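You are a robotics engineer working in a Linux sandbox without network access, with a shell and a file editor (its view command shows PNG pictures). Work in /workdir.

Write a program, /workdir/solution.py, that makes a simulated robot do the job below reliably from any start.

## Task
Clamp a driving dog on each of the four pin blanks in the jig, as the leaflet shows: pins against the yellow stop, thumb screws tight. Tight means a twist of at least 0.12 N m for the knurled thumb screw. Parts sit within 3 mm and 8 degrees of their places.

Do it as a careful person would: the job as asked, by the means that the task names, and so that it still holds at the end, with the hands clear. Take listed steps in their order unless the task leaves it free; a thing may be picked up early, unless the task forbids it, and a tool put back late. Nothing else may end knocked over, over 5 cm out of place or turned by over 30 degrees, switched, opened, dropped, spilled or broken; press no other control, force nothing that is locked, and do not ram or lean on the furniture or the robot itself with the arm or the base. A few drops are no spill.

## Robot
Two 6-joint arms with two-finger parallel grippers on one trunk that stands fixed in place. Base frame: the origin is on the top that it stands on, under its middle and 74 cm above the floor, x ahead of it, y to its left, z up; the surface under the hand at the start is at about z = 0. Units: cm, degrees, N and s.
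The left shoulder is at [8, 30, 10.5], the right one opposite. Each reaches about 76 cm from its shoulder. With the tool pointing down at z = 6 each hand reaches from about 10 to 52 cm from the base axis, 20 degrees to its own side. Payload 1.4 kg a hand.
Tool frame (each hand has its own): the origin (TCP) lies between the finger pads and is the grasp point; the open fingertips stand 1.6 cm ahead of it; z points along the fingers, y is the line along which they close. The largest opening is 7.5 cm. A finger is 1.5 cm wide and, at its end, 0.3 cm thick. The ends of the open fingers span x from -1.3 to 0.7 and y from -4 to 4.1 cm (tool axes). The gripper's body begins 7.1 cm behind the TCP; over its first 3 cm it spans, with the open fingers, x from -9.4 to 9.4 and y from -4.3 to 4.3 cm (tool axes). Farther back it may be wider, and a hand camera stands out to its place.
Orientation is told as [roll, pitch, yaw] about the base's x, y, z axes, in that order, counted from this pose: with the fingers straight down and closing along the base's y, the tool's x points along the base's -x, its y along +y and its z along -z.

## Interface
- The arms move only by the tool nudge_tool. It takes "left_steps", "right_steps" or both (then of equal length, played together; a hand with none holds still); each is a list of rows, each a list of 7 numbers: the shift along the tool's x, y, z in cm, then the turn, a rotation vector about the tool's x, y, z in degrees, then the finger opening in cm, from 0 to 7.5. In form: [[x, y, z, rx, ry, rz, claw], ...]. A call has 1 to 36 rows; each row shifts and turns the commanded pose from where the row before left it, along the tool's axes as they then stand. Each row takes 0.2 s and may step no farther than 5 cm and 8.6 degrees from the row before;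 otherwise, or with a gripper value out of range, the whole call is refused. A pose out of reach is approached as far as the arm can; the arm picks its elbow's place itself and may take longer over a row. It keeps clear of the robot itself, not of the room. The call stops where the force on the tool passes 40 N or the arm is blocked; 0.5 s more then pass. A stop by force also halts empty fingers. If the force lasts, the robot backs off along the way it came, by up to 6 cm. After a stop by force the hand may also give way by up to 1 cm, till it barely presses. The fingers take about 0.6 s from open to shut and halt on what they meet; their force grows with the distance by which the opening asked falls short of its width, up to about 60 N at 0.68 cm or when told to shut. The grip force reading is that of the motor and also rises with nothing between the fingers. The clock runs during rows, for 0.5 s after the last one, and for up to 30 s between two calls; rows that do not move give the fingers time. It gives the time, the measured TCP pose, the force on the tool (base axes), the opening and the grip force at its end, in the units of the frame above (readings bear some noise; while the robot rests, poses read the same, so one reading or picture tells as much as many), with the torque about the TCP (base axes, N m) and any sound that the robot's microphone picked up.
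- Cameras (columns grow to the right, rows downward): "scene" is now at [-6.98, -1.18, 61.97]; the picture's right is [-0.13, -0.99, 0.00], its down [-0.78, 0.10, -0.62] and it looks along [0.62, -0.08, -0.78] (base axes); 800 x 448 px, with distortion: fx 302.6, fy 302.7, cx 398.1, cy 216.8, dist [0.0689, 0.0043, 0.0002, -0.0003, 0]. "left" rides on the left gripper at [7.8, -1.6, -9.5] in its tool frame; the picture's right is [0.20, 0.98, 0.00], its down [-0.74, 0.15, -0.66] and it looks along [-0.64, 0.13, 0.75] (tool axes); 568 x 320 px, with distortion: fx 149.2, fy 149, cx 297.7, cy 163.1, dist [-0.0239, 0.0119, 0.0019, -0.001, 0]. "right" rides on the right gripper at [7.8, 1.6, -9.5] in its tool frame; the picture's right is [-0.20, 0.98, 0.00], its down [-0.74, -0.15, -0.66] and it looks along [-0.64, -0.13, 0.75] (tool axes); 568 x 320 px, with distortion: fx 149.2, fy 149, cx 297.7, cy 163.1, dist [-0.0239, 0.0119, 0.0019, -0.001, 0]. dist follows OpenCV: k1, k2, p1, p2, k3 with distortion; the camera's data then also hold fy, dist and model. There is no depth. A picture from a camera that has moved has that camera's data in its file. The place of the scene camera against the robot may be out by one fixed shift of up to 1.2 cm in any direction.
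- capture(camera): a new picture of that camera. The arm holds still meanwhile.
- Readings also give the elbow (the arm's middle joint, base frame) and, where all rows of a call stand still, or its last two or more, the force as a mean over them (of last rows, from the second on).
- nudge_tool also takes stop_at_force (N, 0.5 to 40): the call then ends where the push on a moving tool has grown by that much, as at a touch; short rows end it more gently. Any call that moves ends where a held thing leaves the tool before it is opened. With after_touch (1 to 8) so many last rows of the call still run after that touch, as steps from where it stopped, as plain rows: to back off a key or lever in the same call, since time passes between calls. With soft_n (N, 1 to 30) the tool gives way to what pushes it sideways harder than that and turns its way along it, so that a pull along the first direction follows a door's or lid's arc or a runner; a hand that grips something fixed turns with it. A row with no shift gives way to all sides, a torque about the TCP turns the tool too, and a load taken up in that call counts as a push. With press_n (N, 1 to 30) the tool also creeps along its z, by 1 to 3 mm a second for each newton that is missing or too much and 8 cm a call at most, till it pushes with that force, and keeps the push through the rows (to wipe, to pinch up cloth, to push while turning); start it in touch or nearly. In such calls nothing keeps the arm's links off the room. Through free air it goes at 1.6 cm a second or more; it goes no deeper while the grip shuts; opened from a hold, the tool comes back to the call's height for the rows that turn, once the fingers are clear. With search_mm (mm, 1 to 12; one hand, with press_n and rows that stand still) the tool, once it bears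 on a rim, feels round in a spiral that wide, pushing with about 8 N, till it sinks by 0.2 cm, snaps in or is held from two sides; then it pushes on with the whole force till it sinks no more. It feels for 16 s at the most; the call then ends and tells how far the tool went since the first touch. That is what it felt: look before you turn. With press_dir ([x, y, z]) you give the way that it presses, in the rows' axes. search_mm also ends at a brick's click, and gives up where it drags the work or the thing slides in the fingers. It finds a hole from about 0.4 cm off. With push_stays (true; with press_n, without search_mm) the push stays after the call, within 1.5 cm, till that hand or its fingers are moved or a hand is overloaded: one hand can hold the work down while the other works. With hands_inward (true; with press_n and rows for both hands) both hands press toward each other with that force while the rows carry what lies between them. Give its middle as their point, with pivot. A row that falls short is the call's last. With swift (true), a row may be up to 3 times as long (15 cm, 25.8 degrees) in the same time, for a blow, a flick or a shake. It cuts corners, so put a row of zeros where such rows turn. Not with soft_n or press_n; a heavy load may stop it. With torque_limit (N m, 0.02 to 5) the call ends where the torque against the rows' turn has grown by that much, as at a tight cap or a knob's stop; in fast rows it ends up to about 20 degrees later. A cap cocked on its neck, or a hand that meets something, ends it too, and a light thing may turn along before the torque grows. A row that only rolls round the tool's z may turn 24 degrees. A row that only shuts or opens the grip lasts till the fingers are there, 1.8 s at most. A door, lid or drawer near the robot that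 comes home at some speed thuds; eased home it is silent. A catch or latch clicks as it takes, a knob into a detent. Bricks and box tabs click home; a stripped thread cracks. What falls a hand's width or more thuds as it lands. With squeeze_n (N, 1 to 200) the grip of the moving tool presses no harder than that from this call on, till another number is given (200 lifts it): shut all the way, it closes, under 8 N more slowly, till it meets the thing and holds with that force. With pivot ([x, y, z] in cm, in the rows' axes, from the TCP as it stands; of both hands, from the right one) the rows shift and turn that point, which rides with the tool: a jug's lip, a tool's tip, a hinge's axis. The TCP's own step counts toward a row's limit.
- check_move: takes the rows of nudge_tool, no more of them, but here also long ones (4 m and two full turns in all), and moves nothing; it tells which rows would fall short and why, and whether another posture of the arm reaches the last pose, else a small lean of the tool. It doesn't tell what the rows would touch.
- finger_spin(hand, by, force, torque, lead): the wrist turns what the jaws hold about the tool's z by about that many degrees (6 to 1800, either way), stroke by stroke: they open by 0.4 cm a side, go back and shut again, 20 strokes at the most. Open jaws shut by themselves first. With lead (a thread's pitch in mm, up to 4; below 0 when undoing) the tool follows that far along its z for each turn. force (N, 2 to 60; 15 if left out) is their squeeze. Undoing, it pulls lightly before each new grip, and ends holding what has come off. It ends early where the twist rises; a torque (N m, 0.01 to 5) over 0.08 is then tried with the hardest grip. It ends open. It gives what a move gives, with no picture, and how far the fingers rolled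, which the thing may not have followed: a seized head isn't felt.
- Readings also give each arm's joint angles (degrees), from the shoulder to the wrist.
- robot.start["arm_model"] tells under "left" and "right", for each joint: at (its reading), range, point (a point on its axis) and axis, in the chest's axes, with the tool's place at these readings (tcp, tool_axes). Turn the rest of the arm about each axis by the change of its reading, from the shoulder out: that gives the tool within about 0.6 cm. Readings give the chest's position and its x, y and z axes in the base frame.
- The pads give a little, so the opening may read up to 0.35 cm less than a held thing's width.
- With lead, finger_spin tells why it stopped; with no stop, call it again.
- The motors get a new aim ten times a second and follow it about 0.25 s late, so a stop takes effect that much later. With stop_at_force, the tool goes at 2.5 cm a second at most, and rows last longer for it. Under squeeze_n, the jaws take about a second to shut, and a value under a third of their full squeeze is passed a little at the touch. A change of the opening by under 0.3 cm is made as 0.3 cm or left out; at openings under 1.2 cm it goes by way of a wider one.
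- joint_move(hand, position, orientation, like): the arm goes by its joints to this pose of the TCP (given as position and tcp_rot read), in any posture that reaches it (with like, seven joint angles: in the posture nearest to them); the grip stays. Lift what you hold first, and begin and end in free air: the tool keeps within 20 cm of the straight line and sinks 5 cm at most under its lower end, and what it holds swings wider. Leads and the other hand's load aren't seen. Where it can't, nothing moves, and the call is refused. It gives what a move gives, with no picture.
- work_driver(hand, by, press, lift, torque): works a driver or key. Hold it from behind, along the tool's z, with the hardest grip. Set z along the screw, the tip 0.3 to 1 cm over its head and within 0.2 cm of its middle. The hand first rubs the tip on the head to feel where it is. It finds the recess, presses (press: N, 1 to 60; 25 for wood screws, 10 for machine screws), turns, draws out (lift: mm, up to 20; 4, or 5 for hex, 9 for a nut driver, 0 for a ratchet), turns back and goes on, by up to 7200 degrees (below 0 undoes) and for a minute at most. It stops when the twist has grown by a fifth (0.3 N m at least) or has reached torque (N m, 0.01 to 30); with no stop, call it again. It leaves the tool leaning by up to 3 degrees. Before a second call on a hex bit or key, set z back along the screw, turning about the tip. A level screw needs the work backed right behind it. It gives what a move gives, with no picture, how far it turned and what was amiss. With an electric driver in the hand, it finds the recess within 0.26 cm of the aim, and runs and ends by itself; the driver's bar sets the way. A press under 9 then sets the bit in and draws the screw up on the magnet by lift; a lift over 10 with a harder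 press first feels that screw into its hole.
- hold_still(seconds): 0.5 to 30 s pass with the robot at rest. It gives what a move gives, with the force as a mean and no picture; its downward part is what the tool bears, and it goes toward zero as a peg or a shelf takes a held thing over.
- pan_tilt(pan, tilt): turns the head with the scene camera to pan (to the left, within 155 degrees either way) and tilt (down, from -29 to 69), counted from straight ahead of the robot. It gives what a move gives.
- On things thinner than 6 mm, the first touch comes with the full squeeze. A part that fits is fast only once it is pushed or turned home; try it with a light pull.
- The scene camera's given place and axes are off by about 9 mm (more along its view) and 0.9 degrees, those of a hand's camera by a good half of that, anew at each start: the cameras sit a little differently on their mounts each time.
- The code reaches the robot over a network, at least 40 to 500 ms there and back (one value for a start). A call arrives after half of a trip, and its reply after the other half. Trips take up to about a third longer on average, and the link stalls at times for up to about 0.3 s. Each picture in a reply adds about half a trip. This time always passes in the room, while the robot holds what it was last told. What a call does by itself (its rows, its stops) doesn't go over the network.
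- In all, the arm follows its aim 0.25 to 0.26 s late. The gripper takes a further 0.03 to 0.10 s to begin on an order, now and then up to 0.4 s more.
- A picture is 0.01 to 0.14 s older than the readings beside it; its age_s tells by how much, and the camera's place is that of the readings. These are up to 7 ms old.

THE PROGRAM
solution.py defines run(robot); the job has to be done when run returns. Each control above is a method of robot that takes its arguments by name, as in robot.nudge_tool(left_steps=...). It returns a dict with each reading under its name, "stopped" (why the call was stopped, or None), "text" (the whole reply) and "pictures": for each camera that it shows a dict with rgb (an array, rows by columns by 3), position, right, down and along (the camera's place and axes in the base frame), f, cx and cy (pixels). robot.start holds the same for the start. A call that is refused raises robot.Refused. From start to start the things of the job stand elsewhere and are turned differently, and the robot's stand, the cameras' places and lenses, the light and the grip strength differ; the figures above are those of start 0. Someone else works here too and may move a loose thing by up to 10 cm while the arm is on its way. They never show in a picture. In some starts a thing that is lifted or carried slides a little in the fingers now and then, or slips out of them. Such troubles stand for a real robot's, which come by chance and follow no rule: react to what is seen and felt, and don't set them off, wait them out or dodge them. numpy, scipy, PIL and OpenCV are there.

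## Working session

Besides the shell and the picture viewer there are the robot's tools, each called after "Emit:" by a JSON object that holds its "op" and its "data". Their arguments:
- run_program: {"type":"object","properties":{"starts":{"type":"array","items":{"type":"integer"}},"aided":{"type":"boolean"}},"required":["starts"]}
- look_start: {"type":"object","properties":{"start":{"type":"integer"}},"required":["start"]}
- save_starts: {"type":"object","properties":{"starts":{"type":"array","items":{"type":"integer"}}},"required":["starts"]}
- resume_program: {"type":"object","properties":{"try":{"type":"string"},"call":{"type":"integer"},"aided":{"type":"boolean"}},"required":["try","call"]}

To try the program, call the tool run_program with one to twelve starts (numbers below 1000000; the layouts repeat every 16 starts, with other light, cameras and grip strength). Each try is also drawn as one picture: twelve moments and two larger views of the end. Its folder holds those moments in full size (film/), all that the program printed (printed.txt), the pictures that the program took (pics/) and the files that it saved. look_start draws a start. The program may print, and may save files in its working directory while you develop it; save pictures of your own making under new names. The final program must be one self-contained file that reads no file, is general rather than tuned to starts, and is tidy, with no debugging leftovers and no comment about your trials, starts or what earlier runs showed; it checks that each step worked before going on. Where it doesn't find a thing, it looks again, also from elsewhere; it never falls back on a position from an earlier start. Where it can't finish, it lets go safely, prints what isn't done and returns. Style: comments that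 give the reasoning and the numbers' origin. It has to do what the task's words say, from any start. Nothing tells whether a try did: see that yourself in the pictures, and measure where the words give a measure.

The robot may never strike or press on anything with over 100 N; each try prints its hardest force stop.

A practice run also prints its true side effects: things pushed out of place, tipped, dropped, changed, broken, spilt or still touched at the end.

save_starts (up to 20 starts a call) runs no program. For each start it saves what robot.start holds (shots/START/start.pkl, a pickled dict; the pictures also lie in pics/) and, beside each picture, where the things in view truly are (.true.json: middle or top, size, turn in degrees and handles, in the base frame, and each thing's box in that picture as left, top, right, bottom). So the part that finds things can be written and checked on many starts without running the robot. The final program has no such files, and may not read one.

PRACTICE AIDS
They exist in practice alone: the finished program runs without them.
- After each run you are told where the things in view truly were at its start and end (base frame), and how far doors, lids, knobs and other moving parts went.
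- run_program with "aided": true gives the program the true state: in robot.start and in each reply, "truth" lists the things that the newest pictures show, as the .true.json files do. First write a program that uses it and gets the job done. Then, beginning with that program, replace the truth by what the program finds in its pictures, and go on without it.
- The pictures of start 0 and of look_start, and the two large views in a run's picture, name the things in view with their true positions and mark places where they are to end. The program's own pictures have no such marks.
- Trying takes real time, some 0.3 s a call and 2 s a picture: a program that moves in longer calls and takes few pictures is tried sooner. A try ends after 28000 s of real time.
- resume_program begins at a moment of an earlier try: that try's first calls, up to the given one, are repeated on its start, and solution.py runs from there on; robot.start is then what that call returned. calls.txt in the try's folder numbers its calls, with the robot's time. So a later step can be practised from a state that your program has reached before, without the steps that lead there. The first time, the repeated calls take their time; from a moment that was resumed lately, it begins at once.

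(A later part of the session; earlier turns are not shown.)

```bash
cd /workdir; cat src/a_*.py src/b_*.py src/c_*.py
```

```text
"""Clamps a driving dog on each of four pin blanks, in the leaflet's order: dogs, pins, thumb screws.

The holes leave under a millimetre of room, while the arms read centimetres wrong and stick in
their joints. So the program keeps one estimate (a Kalman filter) of where each thing is and of how
each arm and camera errs, feeds it by fitting the things' outlines to the pictures, and steers the
joints with their friction allowed for. Units: cm, degrees, N. A pose is a 4 x 4 matrix.
"""
import cv2
import numpy as np
from scipy.fft import irfft2, rfft2
from scipy.optimize import linear_sum_assignment
from scipy.sparse.csgraph import dijkstra
from scipy.spatial import ConvexHull
from scipy.spatial.transform import Rotation


class Trouble(Exception):
    """A step did not work; the text says what was seen or felt."""


# ---------------------------------------------------------------------------------- geometry

def frame(place=(0, 0, 0), axes=np.eye(3)):
    pose = np.eye(4)
    pose[:3, :3], pose[:3, 3] = axes, place
    return pose


def shift(x=0, y=0, z=0):
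    return frame((x, y, z))


def turn(x=0, y=0, z=0):
    return step((0, 0, 0, x, y, z))


def step(move):
    """The pose reached by a shift (first three numbers) and a rotation vector (last three)."""
    return frame(move[:3], cv2.Rodrigues(np.radians(np.array(move[3:], float)))[0])


def inv(pose):
    return frame(-pose[:3, 3] @ pose[:3, :3], pose[:3, :3].T)


def gap(a, b):
    """The step, in a's axes, that leads from pose a to pose b."""
    d = inv(a) @ b
    return np.r_[d[:3, 3], Rotation.from_matrix(d[:3, :3]).as_rotvec(degrees=True)]


def apply(pose, points):
    return np.asarray(points) @ pose[:3, :3].T + pose[:3, 3]


def norm(v):
    return np.sqrt(np.einsum('...i,...i', v, v))


def unit(v):
    return v / (norm(v)[..., None] + 1e-12)


def angle(a, b):
    return np.degrees(np.arccos(np.clip(np.einsum('...i,...i', unit(a), unit(b)), -1, 1)))


def line(a, b, count):
    """Poses along the straight way from a to b, without a itself."""
    return np.array([a @ step(gap(a, b) * k / count) for k in range(1, count + 1)])


UP = np.array([0., 0, 1])
DOWNWARD = np.diag([-1., 1, -1, 1])  # the tool's pose at roll = pitch = yaw = 0


# -------------------------------------------------------------------------------- kinematics

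JOINTS = [0, 1, 3, 4, 5, 6]  # of the seven angles in a reading, the third never moves
SQUARE = np.array([0., 0, 90, 0, 90, 0])  # upper arm upright, forearm and tool straight ahead
TIP = 1.6  # the fingertips stand this far ahead of the TCP


def hand_balls():
    """Balls that fill the gripper, as (x, y, z, radius, finger) with the fingers shut.

    A finger is a wedge whose outline was measured in the hand cameras' pictures; the body's
    sizes are those of the robot's description.
    """
    balls = []
    for z in (1.45, 1, .5, 0, -.6, -1.3, -2.1, -3, -4, -5, -6.2):
        back = np.interp(-z, (-1.6, 3.7, 4.8), (-.8, -4.6, -9.4))
        front = np.interp(-z, (-1.6, 1.3), (.5, .7))
        radius = np.interp(-z, (-1.6, 1.3, 5), (.15, .4, 1.35))
        count = int((front - back - 2 * radius) / max(.6, 1.5 * radius)) + 2
        for x in np.linspace(back + radius, front - radius, count):
            balls += [(x, side * radius, z, radius, side) for side in (-1, 1)]
    balls += [(x, y, -8.3, 1.5, 0) for x in (-8, -5.6, -3.2, -.7) for y in (-2.9, 0, 2.9)]
    balls += [(-4.4, 0, z, 3.3, 0) for z in (-11, -14, -17)]
    return np.array(balls + [(-8, 0, -10, 1.6, 0)])


HAND_BALLS = hand_balls()
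# (link, ahead of the base axis, height, radius) in the square posture, from the scene pictures
LINK_BALLS = np.array(
    [(0, 0, 3, 4.6), (0, 1, 9.5, 5), (1, 2, 16, 3.6), (1, 2, 21, 3.6), (1, 2, 26, 4),
     (1, 2, 31, 5), (1, 2, 37, 5.5), (2, 5, 43, 5.8), (2, 12, 44, 4.5), (2, 17, 44, 4.2),
     (2, 22, 44, 4.2), (2, 27, 43.5, 4.5), (3, 30, 46, 4), (3, 34, 48.5, 3.8)])


class Chain:
    """One arm as its motors see it: poses from joint angles and back, for many at once."""

    def __init__(self, start, side):
        model = start['arm_model'][side]
        chest = frame(start['chest position'], np.transpose(start['chest axes']))
        self.low, self.high = np.array(model['range'], float)[JOINTS].T
        self.zero = np.array(model['at'])[JOINTS]
        self.points = apply(chest, model['point'])[JOINTS]
        self.axes = unit(np.array(model['axis'])[JOINTS] @ chest[:3, :3].T)
        axes = Rotation.from_matrix(np.transpose(model['tool_axes'])).as_matrix()
        self.tcp = chest @ frame(model['tcp'], axes)
        # Counted from the square posture, the links' lengths can be read off directly.
        self.points, self.axes, self.tcp = self.joints(SQUARE)
        self.zero = SQUARE
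        self.base = self.points[0]

    def links(self, q):
        """How each link has moved from the posture self.zero."""
        a = np.radians(q - self.zero)[..., None, None]
        k = np.cross(np.eye(3), self.axes[:, None])
        links = np.zeros(a.shape[:-2] + (4, 4))
        links[..., :3, :3] = np.eye(3) + np.sin(a) * k + (1 - np.cos(a)) * (k @ k)
        links[..., :3, 3] = self.points - (links[..., :3, :3] @ self.points[..., None])[..., 0]
        links[..., 3, 3] = 1
        for j in range(1, 6):
            links[..., j, :, :] = links[..., j - 1, :, :] @ links[..., j, :, :]
        return links

    def tool(self, q):
        return self.links(q)[..., 5, :, :] @ self.tcp

    def joints(self, q):
        """Each joint's point and axis, and the tool's pose."""
        links = self.links(q)
        points = (links[:, :3, :3] @ self.points[..., None])[..., 0] + links[:, :3, 3]
        return points, (links[:, :3, :3] @ self.axes[..., None])[..., 0], links[5] @ self.tcp

    def jacobian(self, q):
        """The tool's step, in its own axes, for a degree of each joint."""
        points, axes, tool = self.joints(q)
        moves = np.radians(np.cross(axes, tool[:3, 3] - points))
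        return np.c_[moves @ tool[:3, :3], axes @ tool[:3, :3]].T

    def solve(self, poses):
        """Elbow-up joint angles for the poses; NaN beyond the arm's length."""
        shoulder, elbow, wrist, crossing = self.points[1:5].copy()
        crossing[2] = self.points[5, 2]  # where the last two joints' axes meet
        upper, fore, neck = norm(elbow - shoulder), norm(wrist - elbow), crossing[0] - wrist[0]
        w = poses[..., :3, :3] @ apply(inv(self.tcp), crossing) + poses[..., :3, 3] - self.base
        swing = np.arctan2(w[..., 1], w[..., 0])
        a = poses[..., :3, :3] @ self.tcp[:3, :3].T
        c, s = np.cos(swing)[..., None], np.sin(swing)[..., None]
        ahead, aside = c * a[..., 0, :] + s * a[..., 1, :], c * a[..., 1, :] - s * a[..., 0, :]
        pitch = np.arctan2(-a[..., 2, 0], ahead[..., 0])
        yaw = np.arcsin(np.clip(aside[..., 0], -1, 1))
        roll = np.arctan2(-aside[..., 2], aside[..., 1])
        r = norm(w[..., :2]) - neck * np.cos(pitch) - (shoulder - self.base)[0]
        z = w[..., 2] + neck * np.sin(pitch) - (shoulder - self.base)[2]
        bend = (r * r + z * z - upper ** 2 - fore ** 2) / (2 * upper * fore)
        bend = np.arccos(np.where(abs(bend) < 1, bend, np.nan))
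        lean = np.arctan2(r, z) - np.arctan2(fore * np.sin(bend), upper + fore * np.cos(bend))
        bend = bend + np.arcsin((wrist - elbow)[2] / fore) - np.pi / 2
        q = np.stack([swing, lean, bend, pitch - lean - bend, yaw, roll], -1)
        return SQUARE + np.degrees(q) * np.sign(self.axes.sum(1))

    def margin(self, q):
        """Degrees left to the nearest limit.

        The elbow is kept from straightening (at 14) and the shoulder from leaning far back,
        where no camera has looked.
        """
        low = np.maximum(self.low, (-180, -45, 20, -180, 10, -180))
        return np.nan_to_num(np.minimum(q - low, self.high - q).min(-1), nan=-99)

    def balls(self, q, hand):
        """Centres of the link balls and then of the hand's balls, for each posture in q."""
        links = self.links(q)
        own = links[..., LINK_BALLS[:, 0].astype(int), :3, :]
        x, y = self.base[0] + LINK_BALLS[:, 1:2], self.base[1]
        arm = own[..., 0] * x + own[..., 1] * y + own[..., 2] * LINK_BALLS[:, 2:3] + own[..., 3]
        tool = links[..., 5, :, :] @ self.tcp
        held = hand[:, :3] @ np.swapaxes(tool[..., :3, :3], -1, -2) + tool[..., None, :3, 3]
        return np.concatenate([arm, held], -2), np.r_[LINK_BALLS[:, 3], hand[:, 3]]


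# ------------------------------------------------------------------------------------ shapes
# All sizes were measured by fitting these outlines to close pictures from several sides.

class Shape:
    """Edges for the cameras to find, convex lumps that hide things, and bounds for the arms."""

    def __init__(self):
        self.edges, self.lumps, self.bounds = [], [], []

    @staticmethod
    def layout(outline, level, axis):
        points = np.full((len(outline), 3), float(level))
        points[:, [(axis + 1) % 3, (axis + 2) % 3]] = outline
        return points

    def prism(self, outline, low, high, axis=2, smooth=False, lumps=(slice(None),), foot=True):
        """An anticlockwise outline drawn out along an axis.

        A smooth side shows only as a silhouette. lumps splits a hollow outline into convex parts.
        Without foot, the lower edges are left out: they are lost in shadow or in the next part.
        """
        a, b, end = self.layout(outline, low, axis), self.layout(outline, high, axis), np.eye(3)[axis]
        sides = unit(np.cross(np.roll(a, -1, 0) - a, end))
        for i in range(len(a)):
            self.edges += [(b[i - 1], b[i], sides[i - 1], end, False),
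                           (a[i], b[i], sides[i - 1], sides[i], smooth)]
            if foot:
                self.edges.append((a[i - 1], a[i], sides[i - 1], -end, False))
        for part in lumps:
            sides = unit(np.cross(np.roll(a[part], -1, 0) - a[part], end))
            self.lumps.append(np.c_[np.r_[sides, [end, -end]],
                                    np.r_[(sides * a[part]).sum(1), high, -low]])
        axes = np.roll(np.eye(3), 2 - axis, 1)
        corner, far = a.min(0), b.max(0)
        self.bounds.append((frame((corner + far) / 2, axes), (far - corner) @ axes / 2, smooth))
        return self

    def box(self, x0, x1, y0, y1, z0, z1, **options):
        return self.prism([(x0, y0), (x1, y0), (x1, y1), (x0, y1)], z0, z1, **options)

    @staticmethod
    def circle(middle, radius, count):
        t = (np.arange(count) + .5) * 2 * np.pi / count
        return middle + radius * (1 + 3.3 / count ** 2) * np.c_[np.cos(t), np.sin(t)]

    def rod(self, radius, low, high, axis=2, middle=(0, 0), **options):
        return self.prism(self.circle(middle, radius, 24), low, high, axis, True, **options)

    def rim(self, radius, level, axis=2, middle=(0, 0), facing=1):
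        """The mouth of a hole."""
        a, out = self.layout(self.circle(middle, radius, 16), level, axis), np.eye(3)[axis] * facing
        self.edges += [(a[i - 1], a[i], out, out, False) for i in range(16)]
        return self

    def done(self):
        """Packs the lists into arrays and lays points 1.2 mm apart along the edges."""
        a, b, self.face1, self.face2, self.smooth = map(np.array, zip(*self.edges))
        counts = np.ceil(norm(b - a) / .12).astype(int)
        self.owner = np.repeat(np.arange(len(a)), counts)
        along = np.concatenate([(np.arange(n) + .5) / n for n in counts])[:, None]
        self.points = a[self.owner] + along * (b - a)[self.owner]
        self.strides = ((b - a) / counts[:, None])[self.owner]
        self.middles = (a + b) / 2
        self.planes = np.concatenate(self.lumps)
        self.first = np.cumsum([0] + [len(lump) for lump in self.lumps[:-1]])
        corner, far = np.r_[a, b].min(0), np.r_[a, b].max(0)
        self.hull = (frame((corner + far) / 2), (far - corner) / 2, False)
        return self

    def hides(self, eye, points):
        """Whether the sight lines from eye to the points pass through the shape."""
        rise = (points - eye) @ self.planes[:, :3].T + 1e-9
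        reach = (self.planes[:, 3] - .03 - self.planes[:, :3] @ eye) / rise
        enter = np.maximum.reduceat(np.where(rise < 0, reach, 0), self.first, 1)
        leave = np.minimum.reduceat(np.where(rise > 0, reach, 1), self.first, 1)
        return (enter < leave).any(1)


# The jig's origin is on the table under the middle of the row of holes; x points to the stop.
STATIONS = (-10.5, -3.5, 3.5, 10.5)
RAIL_TOP, STOP_FACE, AXIS_HEIGHT = 4.02, 2.13, 5.64
V_BLOCKS, V_HALF = (-10.6, -3.4), .7


def jig_shape():
    jig = Shape().box(-12.71, 3.25, -15.86, 15.86, 0, .86, foot=False)
    jig.box(-1.19, 1.23, -12.98, 12.98, .86, RAIL_TOP).box(STOP_FACE, 3.12, -12.96, 12.96, .86, 6.34)
    cheek = np.array([(RAIL_TOP, .775), (4.49, .775), (4.86, .924), (4.86, 1.21), (RAIL_TOP, 1.21)])
    vee = np.array([(0, .86), (1.49, .86), (1.49, 6.05), (1.24, 6.05), (0, 4.815),
                    (-1.24, 6.05), (-1.49, 6.05), (-1.49, .86)])
    for y in STATIONS:
        jig.prism(cheek, y - 1.4, y + 1.4, 1).prism(cheek[::-1] * (1, -1), y - 1.4, y + 1.4, 1)
        jig.rim(.37, RAIL_TOP, middle=(0, y))
        for x in V_BLOCKS:
            jig.prism(vee + (y, 0), x - V_HALF, x + V_HALF, 0, lumps=(slice(5), [4, 5, 6, 7, 0]))
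    return jig.done()


# A dog's origin is the middle of its ring, x along the bore, z toward the threaded boss.
BOSS_TOP, TAIL = 1.9, 4.6
# A screw's origin is the middle of its head, a pin's its own middle with x along it.
HEAD_RADIUS, HEAD_HALF, SHANK = 1.09, .5, 2.3
PIN_RADIUS, PIN_HALF = .6, 7.5


def dog_shape():
    dog = Shape().rod(1.7, -.69, .69, 0).rim(.78, .69, 0).rim(.78, -.69, 0, facing=-1)
    dog.rod(.65, 1.4, BOSS_TOP, foot=False).rim(.3, BOSS_TOP)
    return dog.rod(.3, -TAIL, -1.5).done()


def rest_shape():
    rest = Shape()
    for side in (-1, 1):
        y0, y1 = sorted((3.43 * side, 5. * side))
        rest.box(-8.2, 8.2, y0, y1, 0, 2)
        for x in np.add.outer(PIN_PLACES, (-1.035, 1.035)).ravel():
            rest.box(x - .345, x + .345, y0, y1, 2, 2.68, foot=False)
        rest.box(7.4 * side - .8, 7.4 * side + .8, -3.43, 3.43, 0, .8)
    return rest.done()


def sheet_at(height):
    """How far behind its easel's middle the leaflet is at a height: it leans back by 30 degrees."""
    return height * .571 - 9.9


def leaflet_shape():
    """An A3 sheet on an easel. Only the sheet is sought; the easel is given its full width."""
    low, high = (sheet_at(.4), .4), (sheet_at(26.1), 26.1)
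    sheet = Shape().prism([low, (low[0] + .3, .3), (high[0] + .3, 26), high], -21.2, 21.2, 0)
    corners = np.array([(-21.2, *low), (21.2, *low), (21.2, *high), (-21.2, *high)])
    front = np.array([0, -.87, .5])
    sheet.edges = [(corners[i - 1], corners[i], front, -front, False) for i in range(4)]
    sheet.bounds = [(shift(0, sheet_at(13.2), 13.2) @ turn(-30), np.array([21.2, .3, 15]), False),
                    (shift(0, 5.5, 10) @ turn(20), np.array([21.2, .3, 10.6]), False),
                    (shift(0, 0, .3), np.array([21.2, 9.65, .3]), False)]
    return sheet.done()


PIN_PLACES = (-6.3, -2.1, 2.1, 6.3)
SHAPES = {
    'jig': jig_shape(),
    'leaflet': leaflet_shape(),
    'dog': dog_shape(),
    'pin': Shape().rod(PIN_RADIUS, .06 - PIN_HALF, PIN_HALF - .06, 0).done(),
    'screw': Shape().rod(HEAD_RADIUS, -HEAD_HALF, HEAD_HALF).rod(.3, -SHANK, -.4).done(),
    'dog block': Shape().box(-5.75, 5.75, -5.25, 5.25, 0, 2.8).done(),
    'pin rest': rest_shape(),
    'screw block': Shape().box(-4.5, 4.5, -4.5, 4.5, 0, 1.72).done(),
}
STORES = {'dog': 'dog block', 'pin': 'pin rest', 'screw': 'screw block'}
# where the parts wait in their stores
PLACES = {
    'dog': [shift(x, y, 5) @ turn(z=90) for x in (-3.2, 3.2) for y in (-3.2, 3.2)],
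    'pin': [shift(x, 0, 2.6) @ turn(z=90) for x in PIN_PLACES],
    'screw': [shift(x, y, 2.7) for x in (-2.6, 2.6) for y in (-2.6, 2.6)],
}
# balls (x, y, z, radius) round a part that is carried
PART_BALLS = {
    'dog': np.array([(0, 0, 0, 1.8)] + [(0, 0, z, .35) for z in np.linspace(-TAIL + .3, -2, 4)]),
    'pin': np.array([(x, 0, 0, .7) for x in np.linspace(-7, 7, 13)]),
    'screw': np.array([(0, 0, 0, 1.2), (0, 0, .3 - SHANK, .35)]),
}
```

```bash
cd /workdir; cat src/d_*.py src/e_*.py src/f_*.py
```

```text
# ------------------------------------------------------------------------------- the estimate

class Belief:
    """A Kalman filter over all unknown errors. It also stands for the base frame."""

    def __init__(self):
        self.x, self.cov = np.zeros(0), np.zeros((0, 0))

    def pose(self):
        return np.eye(4)

    def unknowns(self):
        return np.zeros(0, int)

    def add(self, spread):
        index = np.arange(len(spread)) + len(self.x)
        self.x, self.cov = np.pad(self.x, (0, len(index))), np.pad(self.cov, (0, len(index)))
        self.loosen(index, spread)
        return index

    def loosen(self, index, spread):
        self.cov[index, index] += np.square(spread)

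    def relation(self, a, b):
        """b's pose in a's frame, the unknowns that bear on it, and its step for each of them."""
        index = np.setxor1d(a.unknowns(), b.unknowns())
        pose, slopes = inv(a.pose()) @ b.pose(), []
        for i in index:
            self.x[i] += 1e-4
            d = inv(a.pose() @ pose) @ b.pose() * 1e4
            self.x[i] -= 1e-4
            slopes.append([*d[:3, 3], *np.degrees([d[2, 1], d[0, 2], d[1, 0]])])
        return pose, index, np.transpose(slopes)

    def expect(self, a, b):
        """b's pose in a's frame and the covariance of its error, in b's axes."""
        pose, index, slopes = self.relation(a, b)
        return pose, slopes @ self.cov[np.ix_(index, index)] @ slopes.T + 1e-6 * np.eye(6)

    def learn(self, a, b, pose, weight, pull=np.zeros(6)):
        """Takes in a measurement of b's pose in a's frame.

        It comes as the curvature (weight) and slope (pull) of its log likelihood at pose, so
        that it may leave some directions open. The second round mends the linearisation.
        """
        before = self.x.copy()
        for _ in range(2):
            now, index, slopes = self.relation(a, b)
            cross = self.cov[:, index] @ slopes.T
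            gain = cross @ np.linalg.inv(np.eye(6) + weight @ slopes @ cross[index])
            miss = slopes @ (self.x - before)[index] - gap(pose, now)
            self.x = before + gain @ (weight @ miss + pull)
        self.cov -= gain @ weight @ cross.T
        self.cov = (self.cov + self.cov.T) / 2


class Thing:
    """Something rigid whose pose on its parent (the table, a store, a hand) is uncertain."""

    def __init__(self, belief, kind, parent=None, pose=np.eye(4), spread=np.zeros(6)):
        self.belief, self.kind, self.shape = belief, kind, SHAPES.get(kind)
        self.index = belief.add(np.zeros(6))
        self.put(parent, pose, spread)

    def put(self, parent, pose, spread):
        """Forgets what was known; with no parent, the thing's place is unknown."""
        self.parent, self.nominal = parent, pose
        self.belief.x[self.index] = self.belief.cov[self.index] = self.belief.cov[:, self.index] = 0
        self.loosen(spread)

    def loosen(self, spread):
        self.belief.loosen(self.index, spread)

    def pass_to(self, parent, spread, snap=None):
        """Changes the parent and keeps what is known of the pose.

        snap turns that pose into the one that the new parent enforces, and also gives the
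        directions (rows of steps) in which it does.
        """
        pose, index, slopes = self.belief.relation(parent, self)
        if snap:
            pose, fixed = snap(pose)
            slopes = slopes - fixed.T @ fixed @ slopes
        cov = self.belief.cov
        cross = slopes @ cov[index]
        cross[:, self.index] = cross[:, index] @ slopes.T
        cov[self.index], cov[:, self.index] = cross, cross.T
        self.parent, self.nominal, self.belief.x[self.index] = parent, pose, 0
        self.loosen(spread)

    def local(self):
        return self.nominal @ step(self.belief.x[self.index])

    def pose(self):
        return self.parent.pose() @ self.local()

    def unknowns(self):
        return np.r_[self.parent.unknowns(), self.index]

    def known(self):
        return self.parent is not None and (not isinstance(self.parent, Thing) or self.parent.known())


# ------------------------------------------------------------------------------------ seeing

BINS = 8  # edge directions are told apart in steps of 22.5 degrees


def ramp(value, zero, one):
    return np.clip((value - zero) / (one - zero), 0, 1).astype(np.float32)


def sample(image, pixels, method=cv2.INTER_LINEAR):
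    return cv2.remap(image, pixels.astype(np.float32), None, method)


def shadowed(eye, points, centres, radii):
    """Whether the sight lines from eye to the points pass through any of the balls."""
    rays, centres = points - eye, centres - eye
    dots, lengths = rays @ centres.T, norm(rays)[:, None] ** 2
    t = np.clip(dots / lengths, 0, 1)
    return (norm(centres) ** 2 - t * (2 * dots - t * lengths) < radii ** 2).any(1)


class Fit:
    """An outline laid on a picture: its pose before the camera and how well the edges agree."""
    pose, weight, pull = np.eye(4), np.zeros((6, 6)), np.zeros(6)
    count, quality, surprise = 0, 0., 0.

    def merit(self):
        """Edges found beyond the third that clutter yields by chance, less the prior's doubt."""
        return (self.quality - .3) * self.count - self.surprise / 2


class View:
    """One picture, with the camera that took it and whatever may stand in its way."""

    def __init__(self, picture, eye, things, balls):
        self.eye, self.belief, self.things, self.balls = eye, eye.belief, things, balls
        self.focal = np.array([picture['f'], picture['fy']])
        self.centre, self.lens = np.array([picture['cx'], picture['cy']]), picture['dist']
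        image = picture['rgb'].astype(np.float32)
        self.size = np.array(image.shape[1::-1])
        # Exposure differs between cameras, so all are brought to one brightness.
        self.image = image * (130 / np.percentile(image[::4, ::4].mean(2), 70)).astype(np.float32)
        self.nearest = None

    def pixels(self, points):
        p = points[..., :2] / np.maximum(points[..., 2:], .1)
        r = np.minimum(norm(p)[..., None] ** 2, 9)
        k1, k2, p1, p2, k3 = self.lens
        skew = np.array([p2, p1])
        bent = p * (1 + r * (k1 + r * (k2 + r * k3)) + 2 * (p @ skew)[..., None]) + r * skew
        return bent * self.focal + self.centre

    def framed(self, points, border=3):
        uv = self.pixels(points)
        return (points[..., 2] > 1) & ((uv > border) & (uv < self.size - 1 - border)).all(-1)

    def outline(self, group, spacing=3.):
        """Visible points, some pixels apart, on a group's edges, in its first member's frame."""
        camera, home = self.eye.pose(), inv(group[0].pose())
        points, strides = [], []
        for thing in group:
            shape, pose = thing.shape, thing.pose()
            seen = inv(camera) @ pose
            sight = inv(seen)[:3, 3] - shape.middles
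            one, two = (sight * shape.face1).sum(1) > 0, (sight * shape.face2).sum(1) > 0
            facing = np.where(shape.smooth, one ^ two, one | two)[shape.owner]
            p, s = shape.points[facing], shape.strides[facing]
            inside = self.framed(apply(seen, p))
            p, s = p[inside], s[inside]
            run = np.cumsum(norm(self.pixels(apply(seen, p + s)) - self.pixels(apply(seen, p))))
            kept = np.diff(run // spacing, prepend=0) > 0
            points.append(apply(pose, p[kept]))
            strides.append(s[kept] @ pose[:3, :3].T)
        points, strides = np.concatenate(points), np.concatenate(strides)
        if group[0].kind != 'fingers':
            free = ~self.hidden(points)
            points, strides = points[free], strides[free]
        return apply(home, points), strides @ home[:3, :3].T

    def hidden(self, points):
        eye = self.eye.pose()[:3, 3]
        hidden = shadowed(eye, points, *self.balls)
        for thing in self.things:
            if thing.known():
                pose, (middle, half, _) = thing.pose(), thing.shape.hull
                near = ~hidden & shadowed(eye, points, (pose @ middle)[None, :3, 3], norm(half))
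                if near.any():
                    hidden[near] = thing.shape.hides(apply(inv(pose), eye), apply(inv(pose), points[near]))
        return hidden

    def project(self, pose, points, strides):
        """Pixels, directions across the edges, and the pixels' motion for each step of the pose."""
        uv = self.pixels(apply(pose, points))
        across = unit(self.pixels(apply(pose, points + strides / 10)) - uv)[:, ::-1] * (-1, 1)
        flow = [self.pixels(apply(pose @ step(d), points)) - uv for d in np.eye(6) * 1e-3]
        return uv, across, np.stack(flow, -1) * 1e3

    def edge_table(self):
        """For each direction and pixel, the nearest edge pixel that runs about that way."""
        if self.nearest is None:
            soft = cv2.GaussianBlur(self.image, (0, 0), .7)
            gx, gy = cv2.Sobel(soft, -1, 1, 0), cv2.Sobel(soft, -1, 0, 1)
            edges = cv2.Canny(gx.astype(np.int16), gy.astype(np.int16), 25, 50, L2gradient=True) > 0
            twice = np.arctan2(2 * (gx * gy).sum(2), (gx * gx - gy * gy).sum(2))
            tables = []
            for k in range(BINS):
                chosen = edges & (np.cos(twice - 2 * np.pi * k / BINS) > .7)
                chosen[0, 0] = True
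                _, label = cv2.distanceTransformWithLabels(
                    (~chosen).astype(np.uint8), cv2.DIST_L2, 5, labelType=cv2.DIST_LABEL_PIXEL)
                tables.append(np.argwhere(chosen)[:, ::-1].astype(np.int16)[label - 1])
            self.nearest = np.array(tables)
        return self.nearest

    def search(self, pose, cov, points, strides):
        """Steps from the expected pose that lay the outline on edges, the best few first.

        Thousands of draws from the prior are ranked by their distance to like edges, and the
        best of them are pulled onto those edges.
        """
        thin = slice(None, None, len(points) // 160 + 1)
        uv, across, flow = self.project(pose, points[thin], strides[thin])
        slopes = np.einsum('ni,nik->nk', across, flow)
        doubt = np.sqrt(np.einsum('nik,kl,nil', flow, cov, flow) / len(uv))
        if doubt < 1.2:
            return [np.zeros(6)]
        kind = np.rint(np.arctan2(across[:, 1], across[:, 0]) * BINS / np.pi).astype(int) % BINS
        firm = np.linalg.inv(cov)

        def misses(moves):
            turned = Rotation.from_rotvec(moves[:, 3:], degrees=True).as_matrix()
            at = self.pixels(apply(pose, points[thin] @ turned.transpose(0, 2, 1) + moves[:, None, :3]))
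            cell = np.clip(np.rint(at), 0, self.size - 1).astype(int)
            return self.edge_table()[kind, cell[..., 1], cell[..., 0]] - at

        def ranked(moves, reach):
            near = np.exp(-.5 * (norm(misses(moves)) / reach) ** 2).sum(1)
            return moves[np.argsort(.25 * ((moves @ firm) * moves).sum(1) - near)]

        draws = np.random.default_rng(0).normal(size=(int(min(3000, 100 + 30 * doubt ** 2)), 6))
        draws[0] = 0
        reach = np.clip(doubt / 3, 1.5, 5)
        moves = ranked(1.3 * draws @ np.linalg.cholesky(cov).T, reach)[:120]
        for reach in np.geomspace(reach * 1.5, 1.2, 8):
            miss = misses(moves)
            weighted = (1 + (norm(miss) / reach) ** 2)[..., None] ** -2 * slopes / reach ** 2
            pull = np.einsum('hnk,hn->hk', weighted, (miss * across).sum(2)) - moves @ firm
            curve = weighted.transpose(0, 2, 1) @ slopes + firm
            moves = moves + np.linalg.solve(curve, pull[..., None])[..., 0]
        best = []
        for move in ranked(moves, 1):
            if len(best) < 3 and all(norm(flow @ (move - other)).mean() > 1.5 for other in best):
                best.append(move)
        return best

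    def edges_near(self, uv, across, reach):
        """Offset across each point to the likeliest edge, to a fraction of a pixel, and its strength."""
        offsets = np.arange(-np.ceil(reach) - 1, np.ceil(reach) + 1.1, .5)
        comb, along = uv[:, None] + offsets[:, None] * across[:, None], across[:, None, ::-1] * (1, -1)
        before, on, after = (sample(self.image, comb + k * along, cv2.INTER_CUBIC) for k in (-1, 0, 1))
        profile = (before + on + after) / 3
        slope = norm(profile[:, 2:] - profile[:, :-2])
        left, mid, right = slope[:, :-2], slope[:, 1:-1], slope[:, 2:]
        peak = (mid >= left) & (mid > right)
        offset = offsets[2:-2] + peak * .25 * (right - left) / np.maximum(2 * mid - left - right, 1e-6)
        # A slope of 10 grey levels a pixel counts half; so does an edge that crosses at 30 degrees.
        askew = norm(after - before)[:, 2:-2] / 2
        strength = peak * mid ** 2 / (mid ** 2 + 3 * askew ** 2 + 100)
        pick = np.arange(len(uv)), np.argmax(strength * np.exp(-(offset / reach) ** 2), 1)
        return offset[pick], strength[pick]

    def refine(self, expected, cov, move, points, strides):
        fit, firm = Fit(), np.linalg.inv(cov)
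        fit.pose = expected @ step(move)
        for reach in (2.5, 2, 1.5, 1.5):
            uv, across, flow = self.project(fit.pose, points, strides)
            offset, strength = self.edges_near(uv, across, reach)
            strength = strength * self.framed(apply(fit.pose, points))
            slopes, move = np.einsum('ni,nik->nk', across, flow), np.zeros(6)
            for scale in (.7, .5, .35, .35):
                # Neighbouring points err alike, so each counts as if it were good to 0.7 pixels.
                trust = strength / (1 + ((offset - slopes @ move) / (reach * scale)) ** 2) ** 2 / .5
                fit.weight = (slopes.T * trust) @ slopes
                pull = slopes.T @ (trust * offset) - firm @ gap(expected, fit.pose)
                move = np.linalg.solve(fit.weight + firm, pull)
            fit.pose, offset = fit.pose @ step(move), offset - slopes @ move
        fit.pull, moved = slopes.T @ (trust * offset), gap(expected, fit.pose)
        fit.count, fit.surprise = len(uv), moved @ firm @ moved
        fit.quality = np.mean(ramp(strength, .15, .6) * (abs(offset) < .7))
        return fit

    def fit(self, group):
        """Fits the outline of things that move as one, starting from what is believed of the first."""
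        points, strides = self.outline(group)
        if len(points) < 12:
            return Fit()
        expected, cov = self.belief.expect(self.eye, group[0])
        return max((self.refine(expected, cov, move, points, strides)
                    for move in self.search(expected, cov, points, strides)), key=Fit.merit)

    def accept(self, thing, fit):
        # However many edges agree, the shapes themselves are only true to 0.1 mm and 0.05 degrees.
        floor = np.linalg.inv(np.eye(6) + fit.weight * np.repeat((.01, .05), 3) ** 2)
        self.belief.learn(self.eye, thing, fit.pose, floor @ fit.weight, floor @ fit.pull)


CELL = .4
TABLE_X, TABLE_Y = np.arange(-6, 102, CELL), np.arange(-84, 60, CELL)  # all that the arms can reach
TABLE = np.dstack(np.broadcast_arrays(TABLE_X[:, None], TABLE_Y, 0))
PADDED = (320, 384)


class TopView:
    """A picture laid out flat at a given height, to find things wherever they stand.

    Colours are taken as log ratios against the table's wood, which cancels the light's cast.
    """

    def __init__(self, view):
        self.view = view
        logs = np.log(cv2.GaussianBlur(view.image, (0, 0), .7) + 8)
        red, green, blue = cv2.split(logs)
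        self.colours = np.dstack([logs.mean(2), red - blue, green - (red + blue) / 2])
        flat, seen = self.flat(0)
        near = norm(TABLE - (25, -15, 0)) < 40  # the table before the robot
        wood = flat[(seen > 0) & near]
        wood = wood[wood[:, 1] > .1]
        self.colours -= np.median(wood, 0) if len(wood) else (4.8, .4, .04)

    def flat(self, height):
        camera = self.view.eye.pose()
        grid = TABLE + UP * height
        points = apply(inv(camera), grid)
        coarse = grid[1::3, 1::3]
        seen = self.view.framed(points[1::3, 1::3])
        seen[seen] = ~self.view.hidden(coarse[seen])
        return sample(self.colours, self.view.pixels(points)), np.kron(seen, np.ones((3, 3), np.float32))

    def layer(self, name, height):
        """The spectrum of a colour's evidence: from -1 to 1, and 0 where the table isn't seen."""
        flat, seen = self.flat(height)
        light, warm, green = cv2.split(flat)
        if name == 'lines':  # twice the direction across the edges, as cosine and sine
            soft = cv2.GaussianBlur(light, (0, 0), .5)
            slope = cv2.Sobel(soft, -1, 0, 1) + 1j * cv2.Sobel(soft, -1, 1, 0)
            twice = slope ** 2 / (abs(slope) ** 2 + .5)
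            return rfft2(np.float32([twice.real, twice.imag]) * seen, PADDED)
        yes = {'blue': ramp(warm, -.4, -.6),
               'yellow': ramp(warm, .1, .35) * ramp(green, .08, .16),
               'white': ramp(light, 0, .25) * ramp(warm, -.15, -.27),
               'dark': ramp(light, -.35, -.8),
               'grey': ramp(warm, -.03, -.25)}[name]
        return rfft2((2 * yes - 1) * seen, PADDED)

    def candidates(self, marks, yaws, allowed):
        """The best poses on the table for a pattern of marks, as (score, pose), best first.

        A mark is (colour, height, points, weight); a full match scores about 1.
        """
        layers = {key: self.layer(*key) for key in {mark[:2] for mark in marks}}
        best, best_yaw = np.full(allowed.shape, -9.), 0
        for yaw in yaws:
            kernels, spectrum = {key: np.zeros(PADDED, np.float32) for key in layers}, 0
            for name, height, points, weight in marks:
                cells = np.rint(points @ turn(z=yaw)[:2, :2].T / CELL).astype(int)
                np.add.at(kernels[name, height], tuple(-cells.T), weight / len(cells))
            for key, layer in layers.items():
                if key[0] == 'lines':
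                    layer = np.tensordot(np.float32(turn(z=2 * yaw)[:2, 0]), layer, 1)
                spectrum = spectrum + layer * rfft2(kernels[key])
            score = irfft2(spectrum, PADDED)[:len(TABLE_X), :len(TABLE_Y)] - 9 * ~allowed
            best_yaw, best = np.where(score > best, yaw, best_yaw), np.maximum(best, score)
        while True:
            i, j = np.unravel_index(best.argmax(), best.shape)
            yield best[i, j], shift(TABLE_X[i], TABLE_Y[j]) @ turn(z=best_yaw[i, j])
            best[max(i - 8, 0):i + 9, max(j - 8, 0):j + 9] = -9


def patch(x0, x1, y0, y1):
    return np.mgrid[x0:x1 + .01:.25, y0:y1 + .01:.25].reshape(2, -1).T


def band(inner, outer):
    points = patch(-outer, outer, -outer, outer)
    return points[(norm(points) >= inner) & (norm(points) <= outer)]


def pattern(kind, places):
    """Marks by which a thing shows from above; places are the poses of the parts that it holds."""
    def around(points):
        return np.concatenate([points + place[:2, 3] for place in places])

    if kind == 'jig':
        border = np.r_[patch(-15.5, -14, -16, 16), patch(-13, 3, 17, 18.5), patch(-13, 3, -18.5, -17)]
        return [('blue', .9, patch(-12.5, 0, -15.5, 15.5), .5), ('blue', .9, border, -.2),
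                ('yellow', 5.3, patch(2.2, 3, -12.5, 12.5), .3)]
    if kind == 'leaflet':
        def strips(name, height, weight, *spans):
            y = sheet_at(height)
            return name, height, np.concatenate([patch(*span, y, y) for span in spans]), weight

        sides = (-25, -22), (22, 25)
        return [strips('white', 1, .15, (-20, 20)), strips('white', 11, .15, (-20, 20)),
                strips('white', 22, .15, (-20, 20)), strips('white', 29, -.1, (-20, 20)),
                strips('white', 1, -.05, *sides), strips('white', 11, -.05, *sides),
                strips('white', 22, -.05, *sides), ('white', 1, patch(-20, 20, -14, -11.5), -.1),
                strips('blue', 16.5, .08, (-17, -11)), strips('blue', 5.4, .12, (-3, 3), (9, 19))]
    if kind == 'pin rest':
        return [('lines', 2.6, around(patch(-.6, .6, -7, 7)), 2),
                ('lines', 2.6, around(np.r_[patch(1.8, 2.4, -7, 7), patch(-2.4, -1.8, -7, 7)]), -2)]
    name, height, size = ('grey', 5.3, 1) if kind == 'dog block' else ('dark', 2.9, .8)
    return [(name, height, around(band(0, size)), .5), (name, height, around(band(2.2, 3.1)), -.5)]
```

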